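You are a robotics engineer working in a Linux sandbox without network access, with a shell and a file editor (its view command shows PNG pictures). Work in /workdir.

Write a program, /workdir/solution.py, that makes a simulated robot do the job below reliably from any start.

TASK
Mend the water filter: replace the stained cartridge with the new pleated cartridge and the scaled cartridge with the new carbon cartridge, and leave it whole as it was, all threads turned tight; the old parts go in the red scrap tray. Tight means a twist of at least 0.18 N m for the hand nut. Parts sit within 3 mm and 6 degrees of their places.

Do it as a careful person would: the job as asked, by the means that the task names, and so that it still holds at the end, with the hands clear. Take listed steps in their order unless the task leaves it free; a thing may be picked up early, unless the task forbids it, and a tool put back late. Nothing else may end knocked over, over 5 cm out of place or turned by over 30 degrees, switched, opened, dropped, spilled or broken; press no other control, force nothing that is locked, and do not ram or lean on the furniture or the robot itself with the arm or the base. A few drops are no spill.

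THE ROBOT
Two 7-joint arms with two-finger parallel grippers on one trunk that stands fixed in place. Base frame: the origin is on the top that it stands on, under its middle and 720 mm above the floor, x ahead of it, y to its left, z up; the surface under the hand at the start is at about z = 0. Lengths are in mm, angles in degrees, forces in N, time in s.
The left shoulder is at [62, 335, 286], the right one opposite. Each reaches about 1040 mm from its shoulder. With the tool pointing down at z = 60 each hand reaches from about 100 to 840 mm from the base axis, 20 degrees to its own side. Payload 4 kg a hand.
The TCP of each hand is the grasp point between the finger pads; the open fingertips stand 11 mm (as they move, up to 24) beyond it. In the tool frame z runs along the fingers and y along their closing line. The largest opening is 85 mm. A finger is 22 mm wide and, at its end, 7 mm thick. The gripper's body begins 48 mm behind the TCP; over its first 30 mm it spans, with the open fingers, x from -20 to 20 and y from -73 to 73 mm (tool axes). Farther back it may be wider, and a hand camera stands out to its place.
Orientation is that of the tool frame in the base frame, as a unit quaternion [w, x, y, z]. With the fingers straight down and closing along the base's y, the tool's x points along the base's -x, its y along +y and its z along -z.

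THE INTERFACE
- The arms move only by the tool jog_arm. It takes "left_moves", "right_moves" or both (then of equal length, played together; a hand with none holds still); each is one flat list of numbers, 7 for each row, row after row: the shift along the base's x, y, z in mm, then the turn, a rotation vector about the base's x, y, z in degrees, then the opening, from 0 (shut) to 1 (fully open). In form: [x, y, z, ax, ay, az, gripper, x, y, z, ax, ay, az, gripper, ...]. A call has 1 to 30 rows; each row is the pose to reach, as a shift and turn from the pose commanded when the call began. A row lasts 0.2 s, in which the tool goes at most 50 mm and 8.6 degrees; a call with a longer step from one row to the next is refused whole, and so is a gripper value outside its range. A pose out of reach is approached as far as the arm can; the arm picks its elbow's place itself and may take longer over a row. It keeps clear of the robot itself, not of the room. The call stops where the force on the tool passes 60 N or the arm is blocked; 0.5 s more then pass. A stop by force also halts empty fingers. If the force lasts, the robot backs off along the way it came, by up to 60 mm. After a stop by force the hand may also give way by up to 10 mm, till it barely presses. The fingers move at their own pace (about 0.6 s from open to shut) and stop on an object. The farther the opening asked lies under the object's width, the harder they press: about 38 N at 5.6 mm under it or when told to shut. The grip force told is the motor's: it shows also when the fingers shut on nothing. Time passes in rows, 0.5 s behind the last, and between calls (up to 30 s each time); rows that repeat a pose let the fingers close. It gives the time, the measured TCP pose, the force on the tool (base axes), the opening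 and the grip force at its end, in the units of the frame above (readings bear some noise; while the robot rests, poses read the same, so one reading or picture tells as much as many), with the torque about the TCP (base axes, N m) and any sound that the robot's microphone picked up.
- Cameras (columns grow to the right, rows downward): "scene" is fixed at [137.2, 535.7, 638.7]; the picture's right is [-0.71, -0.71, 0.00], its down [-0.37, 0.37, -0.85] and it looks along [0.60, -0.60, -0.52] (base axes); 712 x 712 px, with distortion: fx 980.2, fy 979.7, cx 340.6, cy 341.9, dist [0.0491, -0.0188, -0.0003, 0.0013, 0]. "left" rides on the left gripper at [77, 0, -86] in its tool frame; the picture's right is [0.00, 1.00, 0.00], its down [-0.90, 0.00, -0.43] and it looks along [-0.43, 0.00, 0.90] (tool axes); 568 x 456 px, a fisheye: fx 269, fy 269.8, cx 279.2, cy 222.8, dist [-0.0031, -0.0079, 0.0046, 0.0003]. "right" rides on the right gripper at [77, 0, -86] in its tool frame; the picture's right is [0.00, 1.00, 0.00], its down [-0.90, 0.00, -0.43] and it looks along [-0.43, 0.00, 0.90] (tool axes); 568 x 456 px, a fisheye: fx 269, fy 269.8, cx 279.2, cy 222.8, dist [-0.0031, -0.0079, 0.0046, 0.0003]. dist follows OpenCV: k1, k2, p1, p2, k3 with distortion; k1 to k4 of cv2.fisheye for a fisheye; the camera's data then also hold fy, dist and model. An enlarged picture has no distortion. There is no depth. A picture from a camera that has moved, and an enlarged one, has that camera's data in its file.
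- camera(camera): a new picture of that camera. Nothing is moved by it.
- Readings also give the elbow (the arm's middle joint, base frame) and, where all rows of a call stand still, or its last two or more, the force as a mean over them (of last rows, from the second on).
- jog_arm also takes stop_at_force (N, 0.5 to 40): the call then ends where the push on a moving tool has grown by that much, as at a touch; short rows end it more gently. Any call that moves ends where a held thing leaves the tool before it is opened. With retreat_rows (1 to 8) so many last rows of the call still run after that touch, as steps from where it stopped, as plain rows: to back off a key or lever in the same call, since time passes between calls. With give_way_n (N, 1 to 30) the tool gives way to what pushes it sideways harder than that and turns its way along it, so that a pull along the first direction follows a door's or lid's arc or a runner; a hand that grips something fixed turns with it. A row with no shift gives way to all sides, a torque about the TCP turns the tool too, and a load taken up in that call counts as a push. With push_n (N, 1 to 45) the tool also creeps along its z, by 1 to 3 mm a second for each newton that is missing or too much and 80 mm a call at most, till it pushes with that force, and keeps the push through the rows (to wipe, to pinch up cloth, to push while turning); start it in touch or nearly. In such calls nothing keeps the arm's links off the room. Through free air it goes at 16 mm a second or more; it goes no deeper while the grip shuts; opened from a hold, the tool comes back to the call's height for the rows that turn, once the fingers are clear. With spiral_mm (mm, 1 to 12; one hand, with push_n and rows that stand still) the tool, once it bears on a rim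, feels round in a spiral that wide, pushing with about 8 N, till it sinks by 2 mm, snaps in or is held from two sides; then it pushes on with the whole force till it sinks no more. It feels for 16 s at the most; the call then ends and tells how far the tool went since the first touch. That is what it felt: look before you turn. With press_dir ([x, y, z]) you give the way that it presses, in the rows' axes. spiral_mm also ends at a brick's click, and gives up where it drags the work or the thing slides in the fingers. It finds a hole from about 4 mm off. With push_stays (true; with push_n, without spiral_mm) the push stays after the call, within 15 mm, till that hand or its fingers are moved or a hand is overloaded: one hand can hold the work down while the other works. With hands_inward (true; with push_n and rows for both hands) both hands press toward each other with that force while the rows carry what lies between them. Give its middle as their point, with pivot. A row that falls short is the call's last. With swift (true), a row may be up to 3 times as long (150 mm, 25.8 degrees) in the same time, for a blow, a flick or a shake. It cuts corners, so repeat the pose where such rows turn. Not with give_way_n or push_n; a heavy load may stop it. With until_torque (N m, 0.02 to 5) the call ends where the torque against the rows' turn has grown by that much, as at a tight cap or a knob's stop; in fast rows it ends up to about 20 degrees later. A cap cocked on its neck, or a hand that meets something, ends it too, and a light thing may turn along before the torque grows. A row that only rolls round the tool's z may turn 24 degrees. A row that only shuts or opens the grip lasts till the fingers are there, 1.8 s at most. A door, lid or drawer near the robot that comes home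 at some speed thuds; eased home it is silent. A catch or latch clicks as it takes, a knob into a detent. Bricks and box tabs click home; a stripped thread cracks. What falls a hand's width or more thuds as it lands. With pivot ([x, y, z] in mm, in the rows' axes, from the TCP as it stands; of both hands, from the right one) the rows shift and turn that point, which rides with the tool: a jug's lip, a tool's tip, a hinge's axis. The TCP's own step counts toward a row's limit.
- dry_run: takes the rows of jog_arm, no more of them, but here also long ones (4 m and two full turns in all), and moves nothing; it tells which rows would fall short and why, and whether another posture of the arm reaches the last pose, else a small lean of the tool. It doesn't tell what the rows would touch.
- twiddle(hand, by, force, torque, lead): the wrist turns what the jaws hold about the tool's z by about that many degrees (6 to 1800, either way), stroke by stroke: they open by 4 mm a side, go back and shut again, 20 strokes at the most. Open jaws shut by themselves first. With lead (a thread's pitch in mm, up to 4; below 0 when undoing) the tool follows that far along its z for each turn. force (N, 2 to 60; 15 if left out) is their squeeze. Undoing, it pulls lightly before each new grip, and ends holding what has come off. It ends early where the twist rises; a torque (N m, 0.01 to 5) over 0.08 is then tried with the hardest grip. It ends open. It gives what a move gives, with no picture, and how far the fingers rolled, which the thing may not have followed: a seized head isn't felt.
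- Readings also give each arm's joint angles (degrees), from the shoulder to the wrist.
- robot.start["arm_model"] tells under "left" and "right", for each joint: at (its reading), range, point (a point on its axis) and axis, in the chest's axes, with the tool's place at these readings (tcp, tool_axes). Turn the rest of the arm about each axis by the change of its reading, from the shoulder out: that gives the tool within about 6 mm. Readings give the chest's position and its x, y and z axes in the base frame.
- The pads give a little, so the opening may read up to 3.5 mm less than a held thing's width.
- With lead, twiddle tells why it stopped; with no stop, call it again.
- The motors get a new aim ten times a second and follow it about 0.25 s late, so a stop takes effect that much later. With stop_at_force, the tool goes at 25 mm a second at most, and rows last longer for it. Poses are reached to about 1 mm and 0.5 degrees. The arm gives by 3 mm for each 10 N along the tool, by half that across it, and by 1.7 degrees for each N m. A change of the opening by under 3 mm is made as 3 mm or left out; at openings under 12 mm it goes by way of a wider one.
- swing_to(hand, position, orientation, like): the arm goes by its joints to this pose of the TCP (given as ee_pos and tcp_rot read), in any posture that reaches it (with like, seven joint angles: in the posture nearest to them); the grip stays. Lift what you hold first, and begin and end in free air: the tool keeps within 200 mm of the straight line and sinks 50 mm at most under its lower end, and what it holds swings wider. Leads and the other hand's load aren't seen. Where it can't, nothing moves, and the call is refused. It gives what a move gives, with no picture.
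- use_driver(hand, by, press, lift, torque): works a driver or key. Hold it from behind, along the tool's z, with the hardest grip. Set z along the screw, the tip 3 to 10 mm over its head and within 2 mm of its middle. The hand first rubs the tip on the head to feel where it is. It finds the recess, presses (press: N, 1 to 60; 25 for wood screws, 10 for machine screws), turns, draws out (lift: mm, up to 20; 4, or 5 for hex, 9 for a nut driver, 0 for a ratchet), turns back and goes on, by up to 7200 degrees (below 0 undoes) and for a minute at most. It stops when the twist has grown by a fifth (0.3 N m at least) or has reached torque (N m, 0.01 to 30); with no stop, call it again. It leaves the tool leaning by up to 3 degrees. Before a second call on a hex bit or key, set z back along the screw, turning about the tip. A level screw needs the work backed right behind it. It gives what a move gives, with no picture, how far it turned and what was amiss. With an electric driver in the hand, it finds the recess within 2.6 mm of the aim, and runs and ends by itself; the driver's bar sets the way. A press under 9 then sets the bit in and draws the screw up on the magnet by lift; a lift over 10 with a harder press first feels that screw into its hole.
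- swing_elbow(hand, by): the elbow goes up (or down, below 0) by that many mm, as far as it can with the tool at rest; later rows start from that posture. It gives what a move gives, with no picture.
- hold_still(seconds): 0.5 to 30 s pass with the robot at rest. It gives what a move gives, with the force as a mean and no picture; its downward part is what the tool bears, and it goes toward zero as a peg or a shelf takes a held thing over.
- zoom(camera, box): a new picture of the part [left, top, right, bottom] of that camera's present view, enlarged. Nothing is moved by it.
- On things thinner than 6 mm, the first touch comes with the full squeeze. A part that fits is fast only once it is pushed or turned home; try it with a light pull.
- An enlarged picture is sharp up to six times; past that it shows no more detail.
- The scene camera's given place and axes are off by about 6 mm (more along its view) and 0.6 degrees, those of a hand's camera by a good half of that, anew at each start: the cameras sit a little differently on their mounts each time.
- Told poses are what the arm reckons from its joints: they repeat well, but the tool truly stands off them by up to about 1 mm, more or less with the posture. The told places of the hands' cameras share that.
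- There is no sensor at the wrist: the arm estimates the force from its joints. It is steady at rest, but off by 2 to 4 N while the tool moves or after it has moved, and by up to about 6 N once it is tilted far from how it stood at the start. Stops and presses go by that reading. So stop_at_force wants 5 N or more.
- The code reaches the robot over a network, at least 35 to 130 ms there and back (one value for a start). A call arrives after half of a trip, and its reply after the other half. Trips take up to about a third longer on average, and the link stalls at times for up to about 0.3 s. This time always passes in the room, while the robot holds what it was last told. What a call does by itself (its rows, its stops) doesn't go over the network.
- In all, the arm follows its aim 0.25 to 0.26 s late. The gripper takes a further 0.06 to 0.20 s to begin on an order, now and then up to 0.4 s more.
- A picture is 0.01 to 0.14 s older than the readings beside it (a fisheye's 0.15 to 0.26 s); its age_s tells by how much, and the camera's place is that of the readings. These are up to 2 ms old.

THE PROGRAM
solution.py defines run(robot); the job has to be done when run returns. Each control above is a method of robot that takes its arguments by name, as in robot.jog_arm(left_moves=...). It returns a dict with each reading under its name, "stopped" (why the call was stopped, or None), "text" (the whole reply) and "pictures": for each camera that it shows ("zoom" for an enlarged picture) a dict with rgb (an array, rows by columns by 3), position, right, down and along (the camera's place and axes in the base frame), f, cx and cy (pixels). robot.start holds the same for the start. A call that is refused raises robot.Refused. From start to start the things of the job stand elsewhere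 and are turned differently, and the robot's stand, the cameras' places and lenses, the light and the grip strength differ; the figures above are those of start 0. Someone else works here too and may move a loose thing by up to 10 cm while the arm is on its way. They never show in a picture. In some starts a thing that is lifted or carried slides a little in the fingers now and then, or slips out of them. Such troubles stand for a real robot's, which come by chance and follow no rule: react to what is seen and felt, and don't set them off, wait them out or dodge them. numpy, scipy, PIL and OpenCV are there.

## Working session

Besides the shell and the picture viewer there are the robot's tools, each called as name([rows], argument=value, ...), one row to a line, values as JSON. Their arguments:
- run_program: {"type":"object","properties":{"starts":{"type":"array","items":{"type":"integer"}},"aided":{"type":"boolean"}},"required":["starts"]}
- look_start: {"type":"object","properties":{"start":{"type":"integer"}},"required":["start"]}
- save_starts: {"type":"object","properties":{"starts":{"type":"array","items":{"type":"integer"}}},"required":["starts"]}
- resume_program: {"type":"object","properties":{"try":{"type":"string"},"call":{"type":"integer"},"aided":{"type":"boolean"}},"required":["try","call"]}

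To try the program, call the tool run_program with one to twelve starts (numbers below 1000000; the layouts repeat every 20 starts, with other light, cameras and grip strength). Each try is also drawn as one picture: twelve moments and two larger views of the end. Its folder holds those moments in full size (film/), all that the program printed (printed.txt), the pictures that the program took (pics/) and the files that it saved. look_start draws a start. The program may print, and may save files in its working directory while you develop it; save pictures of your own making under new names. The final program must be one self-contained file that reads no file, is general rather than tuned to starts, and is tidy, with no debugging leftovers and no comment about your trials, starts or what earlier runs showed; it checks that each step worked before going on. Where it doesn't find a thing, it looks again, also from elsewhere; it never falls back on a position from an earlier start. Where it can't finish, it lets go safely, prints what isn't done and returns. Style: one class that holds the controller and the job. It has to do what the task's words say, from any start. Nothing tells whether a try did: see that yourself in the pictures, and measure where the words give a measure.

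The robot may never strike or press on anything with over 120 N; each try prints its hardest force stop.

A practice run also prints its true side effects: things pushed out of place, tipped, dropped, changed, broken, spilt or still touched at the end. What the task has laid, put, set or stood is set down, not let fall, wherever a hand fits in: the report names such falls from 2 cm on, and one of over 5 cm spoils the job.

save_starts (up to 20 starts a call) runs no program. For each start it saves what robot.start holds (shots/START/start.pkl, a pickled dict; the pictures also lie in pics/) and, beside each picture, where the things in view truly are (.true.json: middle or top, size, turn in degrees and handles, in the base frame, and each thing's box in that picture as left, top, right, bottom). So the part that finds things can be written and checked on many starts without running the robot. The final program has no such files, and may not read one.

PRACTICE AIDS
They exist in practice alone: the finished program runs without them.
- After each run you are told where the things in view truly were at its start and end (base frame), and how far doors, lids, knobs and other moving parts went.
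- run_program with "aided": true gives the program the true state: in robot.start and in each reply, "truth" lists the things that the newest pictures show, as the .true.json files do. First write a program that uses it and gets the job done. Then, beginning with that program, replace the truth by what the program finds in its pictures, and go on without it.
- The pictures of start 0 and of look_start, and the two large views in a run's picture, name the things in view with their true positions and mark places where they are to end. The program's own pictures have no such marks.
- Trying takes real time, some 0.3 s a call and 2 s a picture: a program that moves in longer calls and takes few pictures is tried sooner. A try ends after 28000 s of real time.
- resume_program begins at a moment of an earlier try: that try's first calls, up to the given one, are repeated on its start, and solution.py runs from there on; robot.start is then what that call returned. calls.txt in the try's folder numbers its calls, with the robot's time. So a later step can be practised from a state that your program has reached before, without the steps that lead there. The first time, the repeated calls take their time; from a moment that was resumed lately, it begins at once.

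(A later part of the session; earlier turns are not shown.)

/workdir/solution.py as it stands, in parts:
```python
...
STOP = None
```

run_program(starts=[0,5], aided=true)

```text
start 0: the program ran to its end; ended at 596 s after 218 calls; force stops 0; side effects: none; picture: runs/023_start0/film.png
truly, at the start (base frame, mm): new pleated cartridge middle [500.0, 25.0, 32.0], turned -177.0 degrees; new carbon cartridge middle [431.0, 6.0, 32.0], turned 45.0 degrees; filter bowl middle [640.0, 15.0, 85.0], turned -180.0 degrees; sealing collar middle [640.0, 15.0, 142.0], turned 180.0 degrees; hand nut middle [640.0, 15.0, 160.0], turned -180.0 degrees; stained cartridge middle [640.0, 15.0, 62.0], turned -180.0 degrees; scaled cartridge middle [640.0, 15.0, 109.0], turned -180.0 degrees; red scrap tray top [830.0, 15.0, 12.0], turned -180.0 degrees
truly, at the end (base frame, mm): new pleated cartridge middle [505.0, 24.0, 32.0], turned -174.0 degrees; new carbon cartridge middle [404.0, -14.0, 32.0], turned 39.0 degrees; filter bowl middle [451.0, 21.0, 36.0], turned -173.0 degrees; sealing collar middle [552.0, 64.0, 16.0], turned 156.0 degrees; hand nut middle [396.0, -78.0, 18.0], turned -37.0 degrees; stained cartridge middle [640.0, 15.0, 62.0], turned -180.0 degrees; scaled cartridge middle [640.0, 15.0, 109.0], turned -180.0 degrees; red scrap tray top [830.0, 15.0, 12.0], turned -180.0 degrees; blue work board middle [640.0, -35.0, 4.0], turned -180.0 degrees; water filter foot middle [640.0, 15.0, 90.0], turned -180.0 degrees; water filter leaflet middle [655.0, -328.0, 133.0], turned 180.0 degrees; red scrap tray middle [830.0, 15.0, 23.0], turned -180.0 degrees
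HEARD 146 : thud None [453.  81. 239.] None
DROP 148 filter bowl [453.  81.] T[459.0, 48.0] z[-1.0, 128.0] tilt51 yaw142.0
  found 163 tray [796.  11.] [ 0.02  1.   -0.07] T[459.0, 48.0] z[-1.0, 128.0] tilt51 yaw142.0
  FAILED 163 RuntimeError('there is no clear way to bring the filter bowl to the board')
  FAILED 176 LookupError('the hand met something on its way down')
HEARD 191 : thud None [541.  97. 172.] None
DROP 193 sealing collar [541.  97.] T[552.0, 64.0] z[8.0, 23.0] tilt0 yaw156.0
  found 198 board [552.  65.] None T[552.0, 64.0] z[8.0, 23.0] tilt0 yaw156.0
  up 198 T[552.0, 64.0] z[8.0, 23.0] tilt0 yaw156.0
HEARD 211 : thud None [451. -98. 184.] None
DROP 213 hand nut [451. -97.] T[396.0, -78.0] z[8.0, 28.0] tilt180 yaw-37.0
  FAILED 214 LookupError('the arm fell short')
  FAILED 215 LookupError('the arm fell short')
EXC 216 LookupError('the arm fell short')
calls 218 clock 596.2 real 665 twists [-0.09] presses []

start 5: the program ran to its end; ended at 1077 s after 422 calls; force stops 0; side effects: none; picture: runs/023_start5/film.png
truly, at the start (base frame, mm): new pleated cartridge middle [293.0, -90.0, 32.0], turned -37.0 degrees; new carbon cartridge middle [276.0, -264.0, 32.0], turned -117.0 degrees; filter bowl middle [285.0, 40.0, 85.0], turned -90.0 degrees; sealing collar middle [285.0, 40.0, 142.0], turned -90.0 degrees; hand nut middle [285.0, 40.0, 160.0], turned -90.0 degrees; stained cartridge middle [285.0, 40.0, 62.0], turned -90.0 degrees; scaled cartridge middle [285.0, 40.0, 109.0], turned -90.0 degrees; red scrap tray top [285.0, 230.0, 12.0], turned -90.0 degrees; red scrap tray middle [285.0, 230.0, 23.0], turned -90.0 degrees; water filter foot middle [285.0, 40.0, 90.0], turned -90.0 degrees; blue work board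 middle [335.0, 40.0, 4.0], turned -90.0 degrees; water filter leaflet middle [635.0, 60.0, 133.0], turned -89.0 degrees
truly, at the end (base frame, mm): new pleated cartridge middle [374.0, -191.0, 31.0], turned 132.0 degrees; new carbon cartridge middle [390.0, 264.0, 32.0], turned -48.0 degrees; filter bowl middle [155.0, -144.0, 36.0], turned -65.0 degrees; sealing collar middle [405.0, 138.0, 15.0], turned 173.0 degrees; hand nut middle [404.0, -86.0, 18.0], turned -178.0 degrees; stained cartridge middle [286.0, 39.0, 61.0], turned -90.0 degrees; scaled cartridge middle [286.0, 39.0, 108.0], turned -90.0 degrees; red scrap tray top [285.0, 230.0, 12.0], turned -90.0 degrees; red scrap tray middle [285.0, 230.0, 23.0], turned -90.0 degrees; water filter foot middle [285.0, 40.0, 90.0], turned -90.0 degrees; purple towel middle [259.0, 590.0, 13.0], its own corners [[326.0, 419.0, 7.0], [392.0, 682.0, 3.0], [161.0, 758.0, 5.0], [125.0, 502.0, 3.0]], 53% lying open; blue work board middle [335.0, 40.0, 4.0], turned -90.0 degrees
HEARD 156 : thud None [ 211. -160.  239.] None
DROP 158 filter bowl [ 211. -160.] T[186.0, -184.0] z[-4.0, 76.0] tilt90 yaw-54.0
  FAILED 166 LookupError('swing_to was refused: it found no way there; nothing moved')
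HEARD 180 : thud None [293. -93. 187.] None
DROP 182 new pleated cartridge [293. -93.] T[279.0, -99.0] z[0.0, 58.0] tilt90 yaw-54.0
  found 191 board [ 280. -101.] [0.81 0.58 0.01] T[279.0, -99.0] z[0.0, 58.0] tilt90 yaw-54.0
HEARD 203 : thud new pleated cartridge [ 376. -189.  125.] T[374.0, -191.0] z[8.0, 55.0] tilt180 yaw132.0
Trying again: the new pleated cartridge has slipped out of the fingers.
  up 209 T[374.0, -191.0] z[8.0, 55.0] tilt180 yaw132.0
HEARD 221 : thud None [422. 125. 183.] None
DROP 223 sealing collar [422. 125.] T[486.0, 80.0] z[8.0, 23.0] tilt180 yaw151.0
  found 228 board [486.  80.] [-0. -0. -1.] T[486.0, 80.0] z[8.0, 23.0] tilt180 yaw151.0
Trying again: the sealing collar has slipped out of the fingers.
  up 270 T[405.0, 138.0] z[8.0, 23.0] tilt0 yaw173.0
HEARD 284 : thud None [405. -71. 171.] None
DROP 286 hand nut [405. -71.] T[403.0, -42.0] z[8.0, 28.0] tilt180 yaw79.0
  found 291 board [405. -43.] [-0. -0. -1.] T[403.0, -42.0] z[8.0, 28.0] tilt180 yaw79.0
  up 337 T[404.0, -86.0] z[8.0, 28.0] tilt0 yaw-178.0
HEARD 351 : thud None [ 276. -267.  187.] None
DROP 353 new carbon cartridge [ 276. -267.] T[240.0, -364.0] z[-8.0, 50.0] tilt90 yaw0.0
  found 363 board [ 240. -368.] [-0.   -1.    0.03] T[240.0, -364.0] z[-8.0, 50.0] tilt90 yaw0.0
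Trying again: something is in the way of the new carbon cartridge.
Trying again: something is in the way of the new carbon cartridge.
  up 422 T[390.0, 264.0] z[8.0, 55.0] tilt0 yaw-48.0
calls 422 clock 1077.2 real 1032 twists [-0.02] presses []
```

```bash
cd /workdir; cat > dev/lg.sh <<'E'
#!/bin/bash
# lg.sh RUN FROM TO [width]
awk -v a=$2 -v b=$3 '$1+0>=a && $1+0<=b' /workdir/runs/$1/log.txt | sed "s/stopped in row[^T]*\(T\[\|$\)/STOP \1/; s/{'stop_at_force': 8.0}/g/; s/ t[0-9]*\/[0-9]* / /; s/  */ /g; s/jog_arm/jog/; s/ Mz [-0-9.]*//; s/\.0\([],]\)/\1/g" | cut -c1-${4:-190}
E
chmod +x dev/lg.sh; dev/lg.sh 023_start0 149 163 | grep -v " jog \|swing_to"; dev/lg.sh 023_start0 211 215; echo; dev/lg.sh 023_start5 159 167; dev/lg.sh 023_start5 191 204
```

```text
151 SEARCH 19 55.2 [640.89 14.85] sc 0.81
153 GUESS 20 filter bowl [455.84 91.63 18.38] [-0.09 0.99 0.12] sc 0.40 T[459, 48] z[-1, 128] tilt51 yaw142.0
159 GUESS 23 filter bowl [791.92 11.98 23.67] [ 0.05 1. -0.05] sc 0.41 T[459, 48] z[-1, 128] tilt51 yaw142.0
163 TOPEND filter bowl [795.73 11.16 6.66] [ 0.02 1. -0.07] sc 0.38 3 [0.65 0. ] T[459, 48] z[-1, 128] tilt51 yaw142.0
163 FALLEN filter bowl [795.73 11.16 6.66] [ 0.02 1. -0.07] sc 0.38 T[459, 48] z[-1, 128] tilt51 yaw142.0
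163 LOCATED filter bowl tray [795.73 11.16] 12.0 [ 0.02 1. -0.07] T[459, 48] z[-1, 128] tilt51 yaw142.0
163 ===== ('filter bowl', 'board')
163 ===== DROP new pleated cartridge
211 jog [450.7 -97.7 183.5] h-17 t-26.2 F [1.8, -0.6, 0.1] op 84.8 J [ 40 68 -15 18 1 118 -30] heard: thud 
212 hold_still {'seconds': 3} [450.7 -97.7 183.5] h-17 t-26.2 F [1.9, -0.5, -0.2] op 84.8 J [ 40 68 -15 18 1 118 -30] 
213 RECOVER
214 jog [449.4 -96. 192. ] h-17 t-25.7 F [2.5, 0.9, 0.7] op 84.8 J [ 39 67 -15 19 0 117 -31] left hand out of reach, approached as far as the arm can: row 1 (row 1: joint 6 at its end (1 is 
214 ===== DROP new carbon cartridge
215 jog [448.5 -95.5 200. ] h-17 t-25.7 F [2.8, 0.8, 0.3] op 84.8 J [ 40 67 -15 18 0 118 -31] left hand out of reach, approached as far as the arm can: row 1 (row 1: joint 6 at its end (1 is

159 jog [ 211.3 -159. 270.1] h-148 t3.0 F [-0.1, -0.8, 0] op 85.2 J [74 28 6 74 -6 77 80] 
160 swing_to [273.8 125.6 300.6] h-82 t9.9 F [0.6, -0.9, -0.8] op 85.2 J [ 35 -6 0 113 -8 67 50] 
161 SEARCH 19 55.2 [287.02 37.95] sc 0.82
162 swing_to [230.1 -72.5 299.9] h-103 t10.1 F [-0.1, 0.1, -0.4] op 85.2 J [60 13 -3 93 -6 67 42] 
163 GUESS 20 filter bowl [ 213.44 -273.21 27.3 ] [ 0.99 -0.04 -0.16] sc 0.47 T[186, -184] z[-4, 76] tilt90 yaw-54.0
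164 swing_to [230.1 -72.5 299.9] h-103 t10.1 F [-0.1, 0.1, -0.4] op 85.2 J [60 13 -3 93 -6 67 42] 2.14 times; it has an f, cx and cy of its own 
165 swing_to [333.5 -20.8 340.8] h-52 t45.1 F [-1.5, -1.2, -1.6] op 85.2 J [ 53 -9 2 125 -1 19 2] 
166 swing_to [333.5 -20.8 340.8] h-52 t45.1 F [-1.5, -1.2, -1.6] op 85.2 J [ 53 -9 2 125 -1 19 2] 
166 ===== DROP new pleated cartridge
167 jog [333.4 -20.9 340.8] h-52 t45.1 F [-1.3, -1.4, -2] op 58.4 J [ 53 -9 2 124 -1 19 2] 
191 TOPEND new pleated cartridge [ 279.71 -101.48 28.06] [0.81 0.58 0.01] sc 0.74 3 None T[279, -99] z[0, 58] tilt90 yaw-54.0
191 FALLEN new pleated cartridge [ 279.71 -101.48 28.06] [0.81 0.58 0.01] sc 0.74 T[279, -99] z[0, 58] tilt90 yaw-54.0
191 LOCATED new pleated cartridge board [ 279.71 -101.48] 8.0 [0.81 0.58 0.01] T[279, -99] z[0, 58] tilt90 yaw-54.0
191 ===== ('new pleated cartridge', 'board')
192 jog [342.3 -72.4 300.5] h27 t-19.8 F [-1, -0.6, -0.9] op 58.4 J [ 44 30 1 70 -19 88 -67] 
193 swing_to [289.1 -94.9 270. ] h36 t-45.0 F [-1, -0.2, -1.9] op 58.4 J [ 34 33 -2 85 -42 82 -58] 
194 jog g [289.1 -94.8 102. ] h36 t-44.9 F [-2.4, -0.5, -1.3] op 58.4 J [ 34 47 -2 94 -45 65 -42] 
195 jog [288.8 -94.6 93. ] h36 t-45.0 F [-0.8, -0.5, -1.1] op 58.4 J [ 34 48 -3 94 -46 64 -40] 
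196 jog [289.1 -94.9 91.9] h36 t-44.9 F [-1.1, -0.4, -0.8] op 58.4 J [ 34 48 -3 94 -46 64 -41] 
197 jog g [289.3 -94.4 32. ] h35 t-44.9 F [-1, 1.3, -1] op 58.4 J [ 33 55 -4 94 -47 59 -36] 
198 jog [289.3 -94.3 32.1] h36 t-45.4 F [-0.6, 1.5, 0] op 58.4 J [ 33 55 -4 94 -48 59 -35] 
199 jog [289.4 -94.4 32.9] h36 t-45.4 F [-0.7, 1.3, -0.4] op 42.0 J [ 33 55 -4 94 -48 59 -35] 
200 jog [288.9 -94.2 226.8] h36 t-45.5 F [-0.8, -0.7, -2.1] op 42.0 J [ 34 36 -1 89 -43 78 -53] T[280, -100] z[195, 252] tilt90 yaw-54.0
201 jog [ 357.6 -169.3 227. ] h-97 t25.7 F [-0.6, -0.3, -1.1] op 42.0 J [ 30 32 -30 88 -2 45 45] T[357, -169] z[185, 247] tilt161 yaw146.0
202 jog [ 375.3 -189.1 226.2] h-134 t44.7 F [-2.1, -1.2, -1.6] op 42.0 J [ 16 56 -50 66 -5 67 87] T[373, -191] z[192, 240] tilt180 yaw109.0
203 jog g [ 375.9 -189.2 125. ] h-134 t44.5 F [-1.8, -1.1, -0.5] op 11.6 J [ 16 63 -48 72 -4 57 93] STOP T[374, -191] z[8, 55] tilt180 yaw132.0
203 RECOVER
204 jog [ 375.8 -189.1 124.7] h-134 t44.5 F [-1.6, -1.1, -0.2] op 55.6 J [ 16 63 -48 72 -4 57 93] 
```

```bash
cd /workdir && dev/lg.sh 023_start5 228 270 | grep -v "MEASURE\|SEARCH" | cut -c1-170 | head -36; echo; dev/lg.sh 023_start5 364 386 | cut -c1-170
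```

```text
228 LOCATED sealing collar board [485.67 79.9 ] 8.0 [-0. -0. -1.] T[486, 80] z[8, 23] tilt180 yaw151.0
228 ===== ('sealing collar', 'board')
229 jog [344.1 168.7 300.7] h-30 t10.0 F [-1, -0.6, 1] op 56.4 J [ 31 -4 2 111 0 63 0] 
230 swing_to [484.4 76.4 270.2] h60 t45.1 F [2.4, 2.3, 1.2] op 56.4 J [ 55 38 0 76 40 90 -124] 
231 jog g [483. 77.2 98. ] h60 t45.1 F [1.6, 1.1, 1.7] op 56.4 J [ 56 51 1 85 41 72 -138] 
232 jog [483.7 75.6 87.8] h60 t45.0 F [1.8, 2.8, 2.4] op 56.4 J [ 56 52 2 85 41 71 -139] 
233 jog [483.7 75.7 87.9] h60 t45.1 F [1.6, 2.7, 2.3] op 56.4 J [ 56 52 2 85 41 71 -139] 
234 jog [483.3 76.6 88.1] h60 t45.1 F [2.1, 2.4, 2.3] op 56.4 J [ 56 52 2 85 42 71 -139] 
235 jog g [484.1 76.5 28.4] h60 t45.1 F [1.8, 1.1, 0.4] op 56.4 J [ 57 59 3 85 42 66 -143] 
236 jog [483.5 76.2 28.2] h60 t44.7 F [2.1, 2.4, 1.6] op 56.4 J [ 56 58 3 85 42 66 -142] 
237 jog [483.4 76.1 28.2] h60 t44.7 F [2.1, 2.6, 2] op 40.0 J [ 56 58 3 85 42 66 -142] 
238 jog [483.4 76. 212. ] h60 t44.5 F [1.4, 2, 0.9] op 40.0 J [ 55 41 0 80 40 83 -129] T[486, 80] z[192, 207] tilt180 yaw151.0
239 jog [406.2 141.5 212. ] h77 t-45.1 F [-1.7, -1.8, -3.2] op 39.3 J [-21 28 -22 110 -39 62 -52] T[402, 129] z[184, 230] tilt90 yaw167.0
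240 jog g [405.6 140.6 103.6] h76 t-44.9 F [-0.8, -1.1, -1.8] op 0.0 J [-19 42 -22 115 -41 47 -41] STOP T[403, 128] z[6, 50] tilt90 yaw166.0
240 RECOVER
241 jog [405.6 140.6 103.4] h76 t-44.9 F [-0.7, -0.8, -2.3] op 55.2 J [-19 42 -22 115 -41 47 -41] 
242 jog [405.2 141.1 270.4] h77 t-44.9 F [-2.4, -0.7, -2.9] op 55.2 J [-20 22 -21 106 -38 71 -58] 
243 swing_to [274.7 126.8 300.4] h-82 t9.8 F [0.2, 0.3, -0.6] op 55.2 J [ 31 -6 -4 113 -8 67 50] 
245 swing_to [327.1 183.3 299.9] h-29 t10.1 F [-0.4, 0.2, -0.4] op 55.2 J [ 27 -7 -1 114 -1 63 1] 
246 GUESS 34 sealing collar [403.31 123.25 22.09] [ 0.25 0.96 -0.09] sc 0.80 T[403, 128] z[6, 50] tilt90 yaw166.0
247 swing_to [367.3 63.3 299.8] h-121 t-19.9 F [0, 2, -0.4] op 55.2 J [52 19 -3 87 19 83 62] 
249 swing_to [440.2 183.2 300.3] h59 t-20.0 F [-1.9, 0.6, -0.8] op 55.2 J [ 9 19 2 87 -19 83 -61] 
250 TOPEND sealing collar [402.76 124.52 26.34] [-0.26 -0.97 0.02] sc 0.78 3 [0.43 0.37] T[403, 128] z[6, 50] tilt90 yaw166.0
250 FALLEN sealing collar [403.28 126.45 26.3 ] [-0.26 -0.97 0.02] sc 0.78 T[403, 128] z[6, 50] tilt90 yaw166.0
250 LOCATED sealing collar board [403.28 126.45] 8.0 [-0.26 -0.97 0.02] T[403, 128] z[6, 50] tilt90 yaw166.0
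251 jog [440.2 183.1 300.3] h59 t-20.0 F [-1.7, 0.7, -1.2] op 55.2 J [ 9 19 2 87 -19 83 -61] 
252 swing_to [400.1 115. 270.6] h75 t45.0 F [2.3, 2.7, 3] op 55.2 J [ 58 34 2 82 31 96 -137] 
253 jog g [400.4 114.9 100.2] h75 t45.0 F [2.6, 3.2, 0.7] op 55.2 J [ 58 48 2 92 32 76 -149] 
254 jog [399.6 113.1 90.7] h75 t44.9 F [2.6, 3, 1.5] op 55.2 J [ 58 49 2 92 32 74 -150] 
255 jog [400.2 114.4 90.8] h75 t44.9 F [2.1, 3.2, 1.4] op 55.2 J [ 58 49 2 92 32 74 -150] 
256 jog g [399.8 114.4 29.5] h75 t44.9 F [1.9, 2.6, 1.7] op 55.2 J [ 58 56 2 92 33 68 -154] 
257 jog [400. 113.9 30.8] h75 t45.3 F [2.1, 3.7, 0.1] op 55.2 J [ 58 56 3 92 32 69 -154] 
258 jog [400.1 114. 30.9] h75 t44.9 F [2.5, 3.5, 0.2] op 55.2 J [ 58 56 2 92 32 69 -153] 
259 jog [400.2 113.9 30.9] h75 t44.9 F [2.6, 3.5, 0.6] op 39.6 J [ 58 56 2 92 32 69 -153] 
260 jog [400.6 114.8 212.3] h75 t44.9 F [1.2, 1.6, 1.4] op 39.6 J [ 58 38 2 87 31 88 -141] T[404, 129] z[188, 231] tilt90 yaw166.0
261 jog [405.4 140.5 211.8] h77 t-43.8 F [-1.7, -0.4, -2] op 39.6 J [-13 26 -13 110 -41 64 -50] T[404, 138] z[189, 205] tilt1 yaw172.0

364 jog [ 295.7 -166.5 300. ] h-106 t30.1 F [-1.7, 0.1, -0.4] op 58.0 J [ 50 20 -1 89 -29 56 68] 
365 swing_to [ 240.6 -368.1 269.4] h-90 t14.8 F [0.3, 0, -0.3] op 58.0 J [74 52 2 33 -6 81 17] 
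366 jog g [ 240.1 -367.4 91.4] h-90 t14.8 F [-0.4, -0.8, -0.9] op 58.0 J [74 57 0 56 -5 54 19] 
367 jog [ 240.3 -368.1 80.1] h-90 t15.2 F [-1.3, -0.2, 0.5] op 58.4 J [74 57 0 57 -5 52 19] 
368 jog g [ 239.9 -367.9 20.2] h-90 t15.4 F [0.1, -0.7, -0.3] op 58.0 J [73 62 -1 59 -5 45 20] 
369 jog [ 240.8 -367.4 20.1] h-90 t14.7 F [-0.5, -1, 0.2] op 58.0 J [73 62 -1 58 -5 46 20] 
370 jog [ 240.8 -367.3 20.1] h-90 t14.7 F [-0.4, -1.2, 0.2] op 58.0 J [73 62 -1 58 -5 46 20] 
371 jog [ 240.3 -368.6 20.6] h-90 t15.3 F [-0.5, -2, -0.1] op 58.0 J [73 62 -1 59 -5 45 20] 
372 jog [ 240.4 -368.6 20.8] h-90 t15.3 F [-0.4, -2, -0.4] op 58.4 J [73 62 -1 59 -5 45 20] 
373 jog [ 240.2 -368.5 21.5] h-90 t14.8 F [-0.7, -1.2, 1.6] op 41.6 J [73 62 -1 58 -5 46 20] 
374 jog [ 240.2 -367.9 226.3] h-90 t14.9 F [-0.1, -0.2, 0.1] op 41.6 J [73 51 -1 42 -4 73 17] T[240, -363] z[197, 254] tilt90 yaw0.0
375 jog [ 241. -174. 226.7] h-115 t12.9 F [-0.2, -0.2, -1.2] op 41.6 J [ 56 29 -13 84 -4 59 50] T[242, -170] z[197, 256] tilt88 yaw-26.0
376 jog g [ 242.2 -174.7 79.5] h-115 t13.1 F [-1.6, 0.5, 0.8] op 41.6 J [ 56 40 -12 96 -4 36 53] STOP T[243, -171] z[50, 109] tilt88 yaw-26.0
377 jog [ 241.7 -174. 82.4] h-115 t13.2 F [-1.2, 0.6, -1.1] op 41.6 J [ 56 40 -12 96 -4 36 53] T[243, -170] z[53, 112] tilt88 yaw-26.0
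378 jog g [ 242.1 -174.6 79.4] h-115 t13.1 F [-1, -0.5, 1] op 41.6 J [ 56 40 -12 96 -4 36 53] STOP T[243, -171] z[50, 109] tilt88 yaw-26.0
378 RECOVER
379 jog [ 241. -174.2 227.7] h-115 t12.9 F [-1.8, 1.8, -1] op 41.6 J [ 56 29 -14 84 -4 59 50] T[243, -170] z[198, 257] tilt88 yaw-26.0
380 jog [ 210.8 -113.8 226.7] h-131 t13.3 F [-0.7, -0.7, -1.2] op 41.6 J [ 49 23 -20 94 -5 58 67] T[213, -110] z[197, 256] tilt88 yaw-42.0
381 jog g [ 211.6 -114.6 70.2] h-131 t13.2 F [-1.3, 1.2, 0.6] op 41.6 J [ 51 37 -18 106 -3 32 69] STOP T[214, -111] z[41, 100] tilt88 yaw-42.0
382 jog [ 211.2 -114.1 72.8] h-131 t13.2 F [-1.3, 0.8, -2] op 41.6 J [ 51 37 -18 106 -3 33 68] T[213, -110] z[43, 102] tilt88 yaw-42.0
383 jog g [ 211.7 -114.7 70.1] h-131 t13.2 F [-0.5, 0.7, 0.7] op 41.6 J [ 51 37 -18 106 -2 32 68] STOP T[214, -111] z[41, 100] tilt88 yaw-42.0
383 RECOVER
384 jog [ 211.3 -114.3 226.8] h-131 t13.1 F [-0.6, 0.5, -1.6] op 41.6 J [ 48 24 -21 94 -4 58 66] T[214, -111] z[197, 256] tilt88 yaw-42.0
385 jog [ 211.1 -233.5 226.3] h-120 t13.1 F [-0.2, 0.4, -0.9] op 41.6 J [ 61 35 -15 74 -2 63 48] T[213, -230] z[197, 256] tilt88 yaw-31.0
386 jog g [ 213.8 -238.1 55.1] h-120 t13.5 F [-0.4, 0, -1.2] op 41.6 J [ 61 48 -15 85 1 39 49] STOP T[216, -234] z[25, 84] tilt89 yaw-31.0
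```

```bash
cd /workdir && wc -l dev/main.py && sed -n 1,420p dev/main.py
```

```text
1145 dev/main.py
"""Mends the water filter with the left arm, guided by the camera on that hand.

Lengths are in mm, angles in degrees. The hand is placed by its grip point, which lies
on the axis of the part between the pads, by its heading (the side the camera is on)
and by its tilt (how far the fingers point that way instead of straight down).
"""
from collections import namedtuple
from types import SimpleNamespace as Record

import cv2
import numpy as np
from scipy.optimize import least_squares
from scipy.spatial.transform import Rotation

# The filter and the things round it; heights are over the table.
BOARD_TOP = 8.0
FOOT_RIM = (55.2, 27.0)                      # radius, height
FOOT_TOP = 30.0
ROD_TIP = 172.0
TIP_RINGS = ((4.0, 170.8), (2.8, ROD_TIP))   # the two edges of the tip's chamfer
THREAD_START = 157.0                         # where the loose nut rests on the rod
PITCH = 1.25
TRAY_HALF, TRAY_FLOOR, TRAY_RIM = np.array([65.0, 50.0]), 12.0, 38.0
TIGHT = 0.25                                 # N m, with a margin over what is asked

# Colours as log(red / green), log(blue / green), log(brightness), less the board's.
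BLUE, GREEN, RED = (-0.28, 0.30, 0.15), (-0.34, -0.82, 0.1), (1.14, -0.1, -0.15)
WHITE, BLACK = (0.14, -0.15, 0.65), (0.2, -0.25, -0.5)
OLIVE, SLATE = (0.03, -0.42, 0.3), (0.08, 0.02, 0.3)

# name: radius, height, seat on the filter, grip height, hand's tilt, colour of the top, the radius
# of a ring that marks one end, and how far that juts out if it is a boss on the base
PARTS = {
    "hand nut": (17.7, 19.5, 150.0, 19.0, 0, BLACK, 8.7, 5.0),
    "sealing collar": (20.0, 15.0, 135.0, 20.0, 0, BLUE, 11.0, 4.0),
    "filter bowl": (28.0, 109.0, 30.0, 87.0, 40, None, 11.7, 0),
    "scaled cartridge": (21.0, 47.0, 85.0, 35.0, 40, OLIVE, 0, 0),
    "stained cartridge": (21.0, 47.0, 38.0, 35.0, 40, SLATE, 0, 0),
    "new pleated cartridge": (21.0, 47.0, 38.0, 35.0, 40, BLUE, 0, 0),
    "new carbon cartridge": (21.0, 47.0, 85.0, 35.0, 40, GREEN, 0, 0),
}

# The arm and the hand.
SHOULDER = np.array([60.0, 330.0, 285.7])
COLUMNS = np.array([[0.0, 0.0], [60.0, -330.0]])      # the trunk and the other arm
UPPER_ARM, FOREARM, HAND = 420.8, 314.3, 317.5
GRIP_POINT = 8.0                             # beyond the TCP
FINGERTIP = np.array([16.0, 11.0])           # its corner from the grip point: along, across
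FULL_OPENING = 85.0
PLAY = 16.0                                  # opening over a part's width
CARRY = ROD_TIP + 20                         # underside of a carried part
SWING = 270.0                                # grip point during swings
TOUCH = 8.0                                  # N
TRIES = 8
DETOUR = 8.0                                 # the cost of one more carry
FIELD = 160.0                                # half of what a look from high above takes in
AROUND = np.arange(8) * np.pi / 4
UP = np.array([0.0, 0.0, 1.0])
SURVEY = (((295, 200, 370), 3), ((320, -30, 380), 15), ((560, 70, 380), 18))   # point, tilt

# How a part is to be put down: the hand's tilt, the grip point's height, the width between the
# pads and, unless the part will then be upright, its axis in the tool's frame.
Grip = namedtuple("Grip", "tilt grip width axis")


def unit(angle):
    return np.array([np.cos(np.radians(angle)), np.sin(np.radians(angle))])


def wrap(angle):
    return (angle + 180) % 360 - 180


def frame(head, tilt):
    """Axes of the tool for a heading and a tilt."""
    (ch, sh), (ct, st) = unit(head), unit(tilt)
    return np.array([[ch * ct, sh, ch * st], [sh * ct, -ch, sh * st], [st, 0, -ct]])


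def bearing(point):
    """Direction from the shoulder to a point."""
    return np.degrees(np.arctan2(point[1] - SHOULDER[1], point[0] - SHOULDER[0]))


def circles(centre, radii, height, angles):
    """Points on level circles, by angle and radius."""
    x = centre[0] + np.outer(np.cos(angles), radii)
    y = centre[1] + np.outer(np.sin(angles), radii)
    return np.dstack([x, y, np.full_like(x, height)])


def band(step, inner, outer):
    """Kernel that averages over a ring, and the direction of each of its cells."""
    axis = step * np.arange(-int(outer / step), int(outer / step) + 1)
    x, y = np.meshgrid(axis, axis)
    inside = (np.hypot(x, y) >= inner) & (np.hypot(x, y) <= outer)
    return (inside / inside.sum()).astype(np.float32), np.arctan2(y, x).astype(np.float32)


class FilterJob:
    """LookupError stands for a mishap that calls for another look and another try,
    RuntimeError for one that ends the job."""

    def __init__(self, robot):
        self.robot = robot
        self.now = dict(robot.start)
        self.opening = FULL_OPENING
        self.held = self.hold = None
        self.shunned = []                    # holds that have met something
        self.surveys = 0
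        self.camera = robot.start["pictures"]["left"]
        self.mount = self.camera_on_hand(self.camera)
        self.lens = np.zeros(6)              # the camera's shift and turn on its mount
        self.board_colour = self.outline = self.room = self.walls = None
        self.rod = self.tray = None
        # A part's place is "rod", "board", "tray", "hand" or "lost". While it is not upright,
        # fallen holds its centre and the direction from its base to its top.
        self.parts = {
            name: Record(name=name, radius=radius, height=height, seat=seat, grip=grip, tilt=tilt,
                         colour=colour, mark=mark, boss=boss, xy=None, base=seat, fallen=None,
                         place="lost" if name.startswith("new") else "rod")
            for name, (radius, height, seat, grip, tilt, colour, mark, boss) in PARTS.items()}

    # ------------------------------------------------------------------ moving

    def call(self, control, **arguments):
        try:
            reply = getattr(self.robot, control)(**arguments)
        except self.robot.Refused as refusal:
            raise LookupError(f"{control} was refused: {refusal}") from refusal
        self.now.update(reply)
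        part = self.held
        if part and self.now["left_opening"] < self.hold.end.width - 6:
            self.held, part.place, part.xy = None, "lost", self.pose()[0][:2]
            raise LookupError(f"the {part.name} has slipped out of the fingers")
        return reply

    def pose(self):
        """Grip point and axes of the tool."""
        w, x, y, z = self.now["left_tcp_rot"]
        axes = Rotation.from_quat([x, y, z, w]).as_matrix()
        return self.now["left_ee_pos"] + GRIP_POINT * axes[:, 2], axes

    def stance(self):
        """Grip point, heading (within half a turn of the arm's bearing) and tilt."""
        point, axes = self.pose()
        head = np.degrees(np.arctan2(axes[0, 1], -axes[1, 1]))
        tilt = np.degrees(np.arctan2(axes[:2, 2] @ unit(head), -axes[2, 2]))
        return point, bearing(point) + wrap(head - bearing(point)), tilt

    def follow(self, path, **options):
        """Goes through (point, axes) pairs, one a row. Tells whether it was stopped."""
        for first in range(0, len(path), 22):
            start, start_axes = self.pose()
            rows = []
            for point, axes in path[first:first + 22] + [path[:first + 22][-1]]:
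                shift = point - start - GRIP_POINT * (axes[:, 2] - start_axes[:, 2])
                turn = Rotation.from_matrix(axes @ start_axes.T).as_rotvec(degrees=True)
                rows += [*shift, *turn, self.opening / FULL_OPENING]
            if self.call("jog_arm", left_moves=[float(v) for v in rows], **options)["stopped"]:
                return True
        return False

    def move(self, goal, head=None, tilt=None, step=30.0, slack=5.0, **options):
        """Goes straight to a pose, at most step mm a row."""
        start, head0, tilt0 = self.stance()
        way = np.asarray(goal, float) - start
        pan = 0 if head is None else head - head0
        lean = 0 if tilt is None else tilt - tilt0
        count = int(max(np.linalg.norm(way) / step, np.hypot(pan, lean) / 7)) + 1
        path = [(start + share * way, frame(head0 + share * pan, tilt0 + share * lean))
                for share in np.arange(1, count + 1) / count]
        stopped = self.follow(path, **options)
        if stopped and not options:
            raise LookupError(self.now["stopped"])
        if "out of reach" in self.now["text"] and np.linalg.norm(self.pose()[0] - goal) > slack:
            raise LookupError("the arm fell short")
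        return stopped

    def settle(self, goal, head, tilt):
        """Goes to a pose and takes out what is left of the error."""
        self.move(goal, head, tilt)
        for _ in range(3):
            point, head0, tilt0 = self.stance()
            error = np.linalg.norm((point - goal) * [1, 1, 0.5])
            if error < 0.5:
                return
            gain = 1.0 if error > 2 else 0.5
            self.move(point + gain * (goal - point), (head + head0) / 2, (tilt + tilt0) / 2)

    def rise(self, height, step=30.0):
        point = self.pose()[0]
        if point[2] < height - 1:
            self.move([*point[:2], height], step=step, slack=25)

    def lower(self, xy, height, step=10.0):
        """Goes down feeling for a touch; a touch counts when it is felt twice at one height."""
        touched = np.inf
        while self.move([*xy, height], step=step, stop_at_force=TOUCH):
            level = self.pose()[0][2]
            if level > touched - 2 or level < height + 6:
                return True
            touched = level
            self.rise(level + 3)
        return False

    def set_fingers(self, opening):
        self.opening = min(opening, FULL_OPENING)
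        self.call("jog_arm", left_moves=[0.0] * 6 + [self.opening / FULL_OPENING])

    def open_round(self, play=PLAY):
        self.set_fingers(self.hold.end.width + play)

    def close_on(self, part):
        self.set_fingers(0)
        if abs(self.now["left_opening"] - self.hold.end.width) > 3:
            self.open_round()
            part.place = "rod" if part.place == "rod" else "lost"
            raise LookupError(f"the fingers did not close on the {part.name}")

    def swing_joints(self, hand, point, axes, angles):
        x, y, z, w = Rotation.from_matrix(axes).as_quat().tolist()
        self.call("swing_to", hand=hand, position=(point - GRIP_POINT * axes[:, 2]).tolist(),
                  orientation=[w, x, y, z], like=[float(angle) for angle in angles])

    def swing(self, point, head, tilt, branch):
        """Goes to a high pose by the joints, which also puts the elbow back up. Where there is
        no direct way, it goes by a pose with the wrist straight."""
        self.rise(SWING)
        goal = "left", point, frame(head, tilt), self.joints(point, head, tilt, branch)[0]
        try:
            self.swing_joints(*goal)
        except LookupError:
            head = bearing(self.rod if self.rod is not None else point)
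            point = np.array([*(SHOULDER[:2] + 445 * unit(head)), 340])
            self.swing_joints("left", point, frame(head, 45), self.joints(point, head, 45, 1)[0])
            self.swing_joints(*goal)

    # ---------------------------------------------------------------- planning

    @staticmethod
    def joints(point, head, tilt, branch):
        """Joint angles with the elbow up and the wrist bent to one side, and their strain."""
        axes = frame(head, tilt)
        wrist = point - HAND * axes[:, 2]
        reach = wrist - SHOULDER
        span = np.linalg.norm(reach)
        if not 280 < span < 728:
            return np.zeros(7), np.inf
        bend = np.arccos((span ** 2 - UPPER_ARM ** 2 - FOREARM ** 2) / (2 * UPPER_ARM * FOREARM))
        lean = np.arccos(reach[2] / span) - np.arcsin(FOREARM * np.sin(bend) / span)
        rest = frame(bearing(wrist), 180 - np.degrees(lean + bend)).T @ axes
        angles = np.degrees([-np.radians(bearing(wrist)), lean, 0, bend,
                             np.arctan2(-branch * rest[1, 2], -branch * rest[0, 2]),
                             branch * np.arccos(np.clip(rest[2, 2], -1, 1)),
                             np.arctan2(-branch * rest[2, 1], branch * rest[2, 0])])
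        apart = np.linalg.norm(COLUMNS - wrist[:2], axis=1).min()
        if np.any(np.abs(angles[4:]) > [160, 110, 160]) or apart < 150:
            return angles, np.inf
        strain = (np.sum((angles[4:] / [130, 110, 130]) ** 4) + (15 / (abs(angles[5]) + 1)) ** 2
                  + ((span - 520) / 210) ** 6 + (160 / apart) ** 6)
        return angles, strain

    def loose_parts(self, spared=None):
        return [part for part in self.parts.values() if part is not spared and part.place in ("board", "tray")]

    @staticmethod
    def bulk(part):
        """An upright cylinder (x, y, radius, top) round a loose part."""
        if not part.fallen:
            return *part.xy, part.radius, part.base + part.height
        return *part.xy, np.hypot(part.radius, part.height / 2), 2 * part.fallen.centre[2] - part.base

    def obstacles(self, spared, at_rod=False):
        """Upright cylinders for all that stands about, less one part and, at the rod, the rod."""
        side = max(self.outline[1] - self.outline[[0, 2]], key=np.linalg.norm)      # the foot's ports lie along it
        found = [(*xy, 50, 300) for xy in (*COLUMNS, SHOULDER[:2])] + [(*self.rod, 58, FOOT_TOP)]
        found += [(*(self.rod + out * side / np.linalg.norm(side)), 14, FOOT_TOP) for out in (-68, 68)]
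        found += [self.bulk(part) for part in self.loose_parts(spared)]
        if not at_rod:
            found.append((*self.rod, 29 if self.parts["filter bowl"].place == "rod" else 22, 140))
            found.append((*self.rod, 20, ROD_TIP))
        for share in np.linspace(-1, 1, 17):
            for corner in ((share, 1), (share, -1), (1, share), (-1, share)):
                found.append((*self.in_tray(corner * (TRAY_HALF - 2)), 2, TRAY_RIM))
        return np.array(found)

    def in_tray(self, offset):
        return self.tray.xy + offset[0] * unit(self.tray.angle) + offset[1] * unit(self.tray.angle + 90)

    def footing(self, xy):
        """The place that a loose part is in at a point, and the level that it stands on."""
        axes = np.array([unit(self.tray.angle), unit(self.tray.angle + 90)])
        if np.all(np.abs(axes @ (xy - self.tray.xy)) < TRAY_HALF - 10):
            return "tray", TRAY_FLOOR
        if np.linalg.norm(xy - self.rod) < FOOT_RIM[0]:
            return "board", FOOT_TOP
        return "board", BOARD_TOP * self.on_board(*xy)

    def wall_distance(self, points):
        return np.min(points @ self.walls[:, :3].T + self.walls[:, 3], axis=-1)

    @staticmethod
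    def hand(point, head, tilt, opening):
        """The hand as a set of balls: their centres and radii."""
        gap = opening / 2
        balls = [(x, side * (gap + 4), z, 5) for x in (-7, 7) for side in (-1, 1) for z in (9, -5, -20)]
        balls += [(0, side * (gap + out), z, size) for side in (-1, 1)
                  for out, z, size in ((12, -35, 14), (17, -55, 18))]
        balls += [(0, side * 40, -80, 25) for side in (-1, 1)]
        balls += [(0, 0, z, 47) for z in range(-115, -330, -40)]
        balls = np.array(balls + [(80, 0, -103, 22), (55, 0, -173, 38), (-50, 0, -133, 32)])
        return point + balls[:, :3] @ frame(head, tilt).T, balls[:, 3]

    def clearance(self, centres, radii, obstacles):
        """Least distance from a set of balls to the obstacles and the walls."""
        aside = np.linalg.norm(centres[:, None, :2] - obstacles[:, :2], axis=2) - obstacles[:, 2]
        above = centres[:, 2:] - obstacles[:, 3]
        apart = np.hypot(np.maximum(aside, 0), np.maximum(above, 0)).min(axis=1)
        return np.min(np.minimum(apart, self.wall_distance(centres)) - radii)

    def rate(self, part, hold, base, obstacles):
        """A hold over a level with each posture of the wrist that suits it, and what that costs."""
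        centres, radii = self.hand(hold.point, hold.head, hold.tilt, hold.end.width + PLAY)
        if np.min(centres[:, 2] - radii) < base + 1:
            return
        room = min(self.clearance(centres + shift, radii, obstacles) for shift in (0, hold.look - hold.point))
        cost = hold.cost + (7 / max(room, 2)) ** 2
        cost += 4 * sum(np.linalg.norm(other.point - hold.point) < 30 and abs(other.head - hold.head) < 40
                        for other in self.shunned)
        for branch in (1, -1) if room > 1 else ():
            strain = max(self.joints(p, hold.head, hold.tilt, branch)[1] for p in (
                hold.point, np.array([*hold.point[:2], CARRY + part.grip]), np.array([*hold.look[:2], SWING])))
            if np.isfinite(strain):
                yield Record(**{**vars(hold), "cost": cost + strain}, branch=branch,
                             angles=self.joints(hold.point, hold.head, hold.tilt, branch)[0])

    def holds(self, part, place, xy, base, end, cost=0.0):
        """The ways to hold a part at a point. From a hold's look point the camera is over the
        part, with the fingers clear of it."""
        obstacles = self.obstacles(part, place == "rod")
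        top = max(base + part.height, ROD_TIP * (place == "rod"))
        found = []
        for head in bearing(xy) + np.arange(-150, 151, 15):
            hold = Record(point=np.array([*xy, base + end.grip]), head=head, tilt=end.tilt, end=end, cost=cost,
                          look=np.array([*(xy - (0 if end.tilt else 70) * unit(head)), top + 40]))
            found += self.rate(part, hold, base, obstacles)
        return found

    def turning_holds(self, part):
        """The ways to hold a fallen part so that tilting the hand stands it up or, if it is upside
        down, lays it on its side; and, at a high cost, those that only take it out into the open."""
        centre, axis = part.fallen.centre, part.fallen.axis
        along, across, lying = part.grip - part.height / 2, 2 * part.radius, part.radius + 4
        ways = []      # point, heading, change of tilt, grip height at the end, width, cost
        if axis[2] < -0.9:
            for head in range(0, 360, 20):
                ways.append((centre + along * UP, head, 0, part.grip, across, DETOUR))
                ways += [(centre + along * UP + [*(4 * side * unit(head)), 0], head, 90 * side, lying, across, 0)
                         for side in (-1, 1)]
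        else:
            for top in (axis,) if part.mark else (axis, -axis):
                head, lean = np.degrees([np.arctan2(top[1], top[0]), np.arccos(top[2])])
                for turn, side in ((0, 1), (180, -1)):
                    ways.append((centre + along * top + 4 * UP, head + turn, side * lean, part.grip, across, 0))
            for turn, side in ((0, 1), (180, -1)):
                ways.append((centre + 4 * UP, head + turn, side * (lean - 90), lying, across, DETOUR))
                if part.height < FULL_OPENING - PLAY:
                    ways.append((centre + 4 * UP, head + turn + 90, 0, lying, part.height, DETOUR + 2))
        obstacles, found = self.obstacles(part, np.linalg.norm(part.xy - self.rod) < 30), []
        for point, head, change, grip, width, cost in ways:
            for tilt in range(-45, 61, 15):
                top = np.round(axis @ frame(head, tilt), 3) if grip == lying or not change else None
                hold = Record(point=point, head=bearing(point) + wrap(head - bearing(point)), tilt=tilt, cost=cost,
                              look=point + 70 * UP, end=Grip(tilt + change, grip, width, top is not None and tuple(top)))
                if abs(hold.end.tilt) < 95:
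                    found += self.rate(part, hold, part.base, obstacles)
        return found

    def parking(self, part):
        """Free places on the board, best first, each with its cost. The bowl has the first choice."""
        spots = np.c_[self.room.x[::5, ::5].ravel(), self.room.y[::5, ::5].ravel()]
        free = self.room.free[::5, ::5].ravel()
        spots, free = spots[free > 0], free[free > 0]
        bowl, others = self.parts["filter bowl"], [self.bulk(other) for other in self.loose_parts(part)]
        if part is not bowl and bowl.place == "rod" and self.parts["stained cartridge"].place == "rod":
            others += [(*xy, bowl.radius, bowl.height) for xy, _ in self.parking(bowl)[:1]]
        cost = np.linalg.norm(spots - self.rod, axis=1) / 300
        for x, y, radius, top in [*self.obstacles(part), *others, (*self.rod, 80, FOOT_TOP)]:
            gap = np.linalg.norm(spots - [x, y], axis=1) - radius
            free = np.minimum(free, gap)
            cost = np.maximum(cost, 3 * (1 - gap / (60 + max(0.6 * top, part.height * (radius > 5)))))
        cost += (40 / np.maximum(free, 1)) ** 3
        cost += 5 * np.maximum(0, 1 - self.wall_distance(np.c_[spots, 0 * free]) / (80 + part.height))
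        cost += np.maximum(0, np.linalg.norm(spots - SHOULDER[:2], axis=1) - 580 - 3 * part.tilt) / 40
        for other in [*others, self.tray.xy]:      # nothing is to be carried over another thing
            apart = np.angle((spots - self.rod) @ [1, 1j] / ((other[:2] - self.rod) @ [1, 1j]), deg=True)
            cost += 0.8 * np.exp(-(apart / 16) ** 2)
        for other in self.shunned:
            cost += 4 * (np.linalg.norm(spots - other.point[:2], axis=1) < 60)
        return [(spots[i], cost[i]) for i in np.argsort(cost)[:12] if free[i] > part.radius + 15]

    def tray_spots(self, part):
        """Free places in the tray for a cartridge, each with its cost."""
        others = [self.bulk(other) for other in self.loose_parts(part)]
        found = []
        for offset in [(x, y) for x in (-36, -28, 28, 36) for y in (-18, -8, 0, 8, 18)]:
            xy = self.in_tray(offset)
            gap = min(*(TRAY_HALF - np.abs(offset) - 4), 40,
                      *(np.linalg.norm(xy - other[:2]) - other[2] for other in others)) - part.radius
            if gap > 2:
                found.append((xy, 6 / gap))
        return found

    def leads_on(self, part, hold):
        """Whether a part that is put down with this hold is upright, or can well be turned further."""
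        if not hold.end.axis:
            return True
        axis = frame(hold.head, hold.tilt) @ hold.end.axis
        centre = np.array([*hold.point[:2], BOARD_TOP + (part.radius if axis[2] > -0.9 else part.height / 2)])
```

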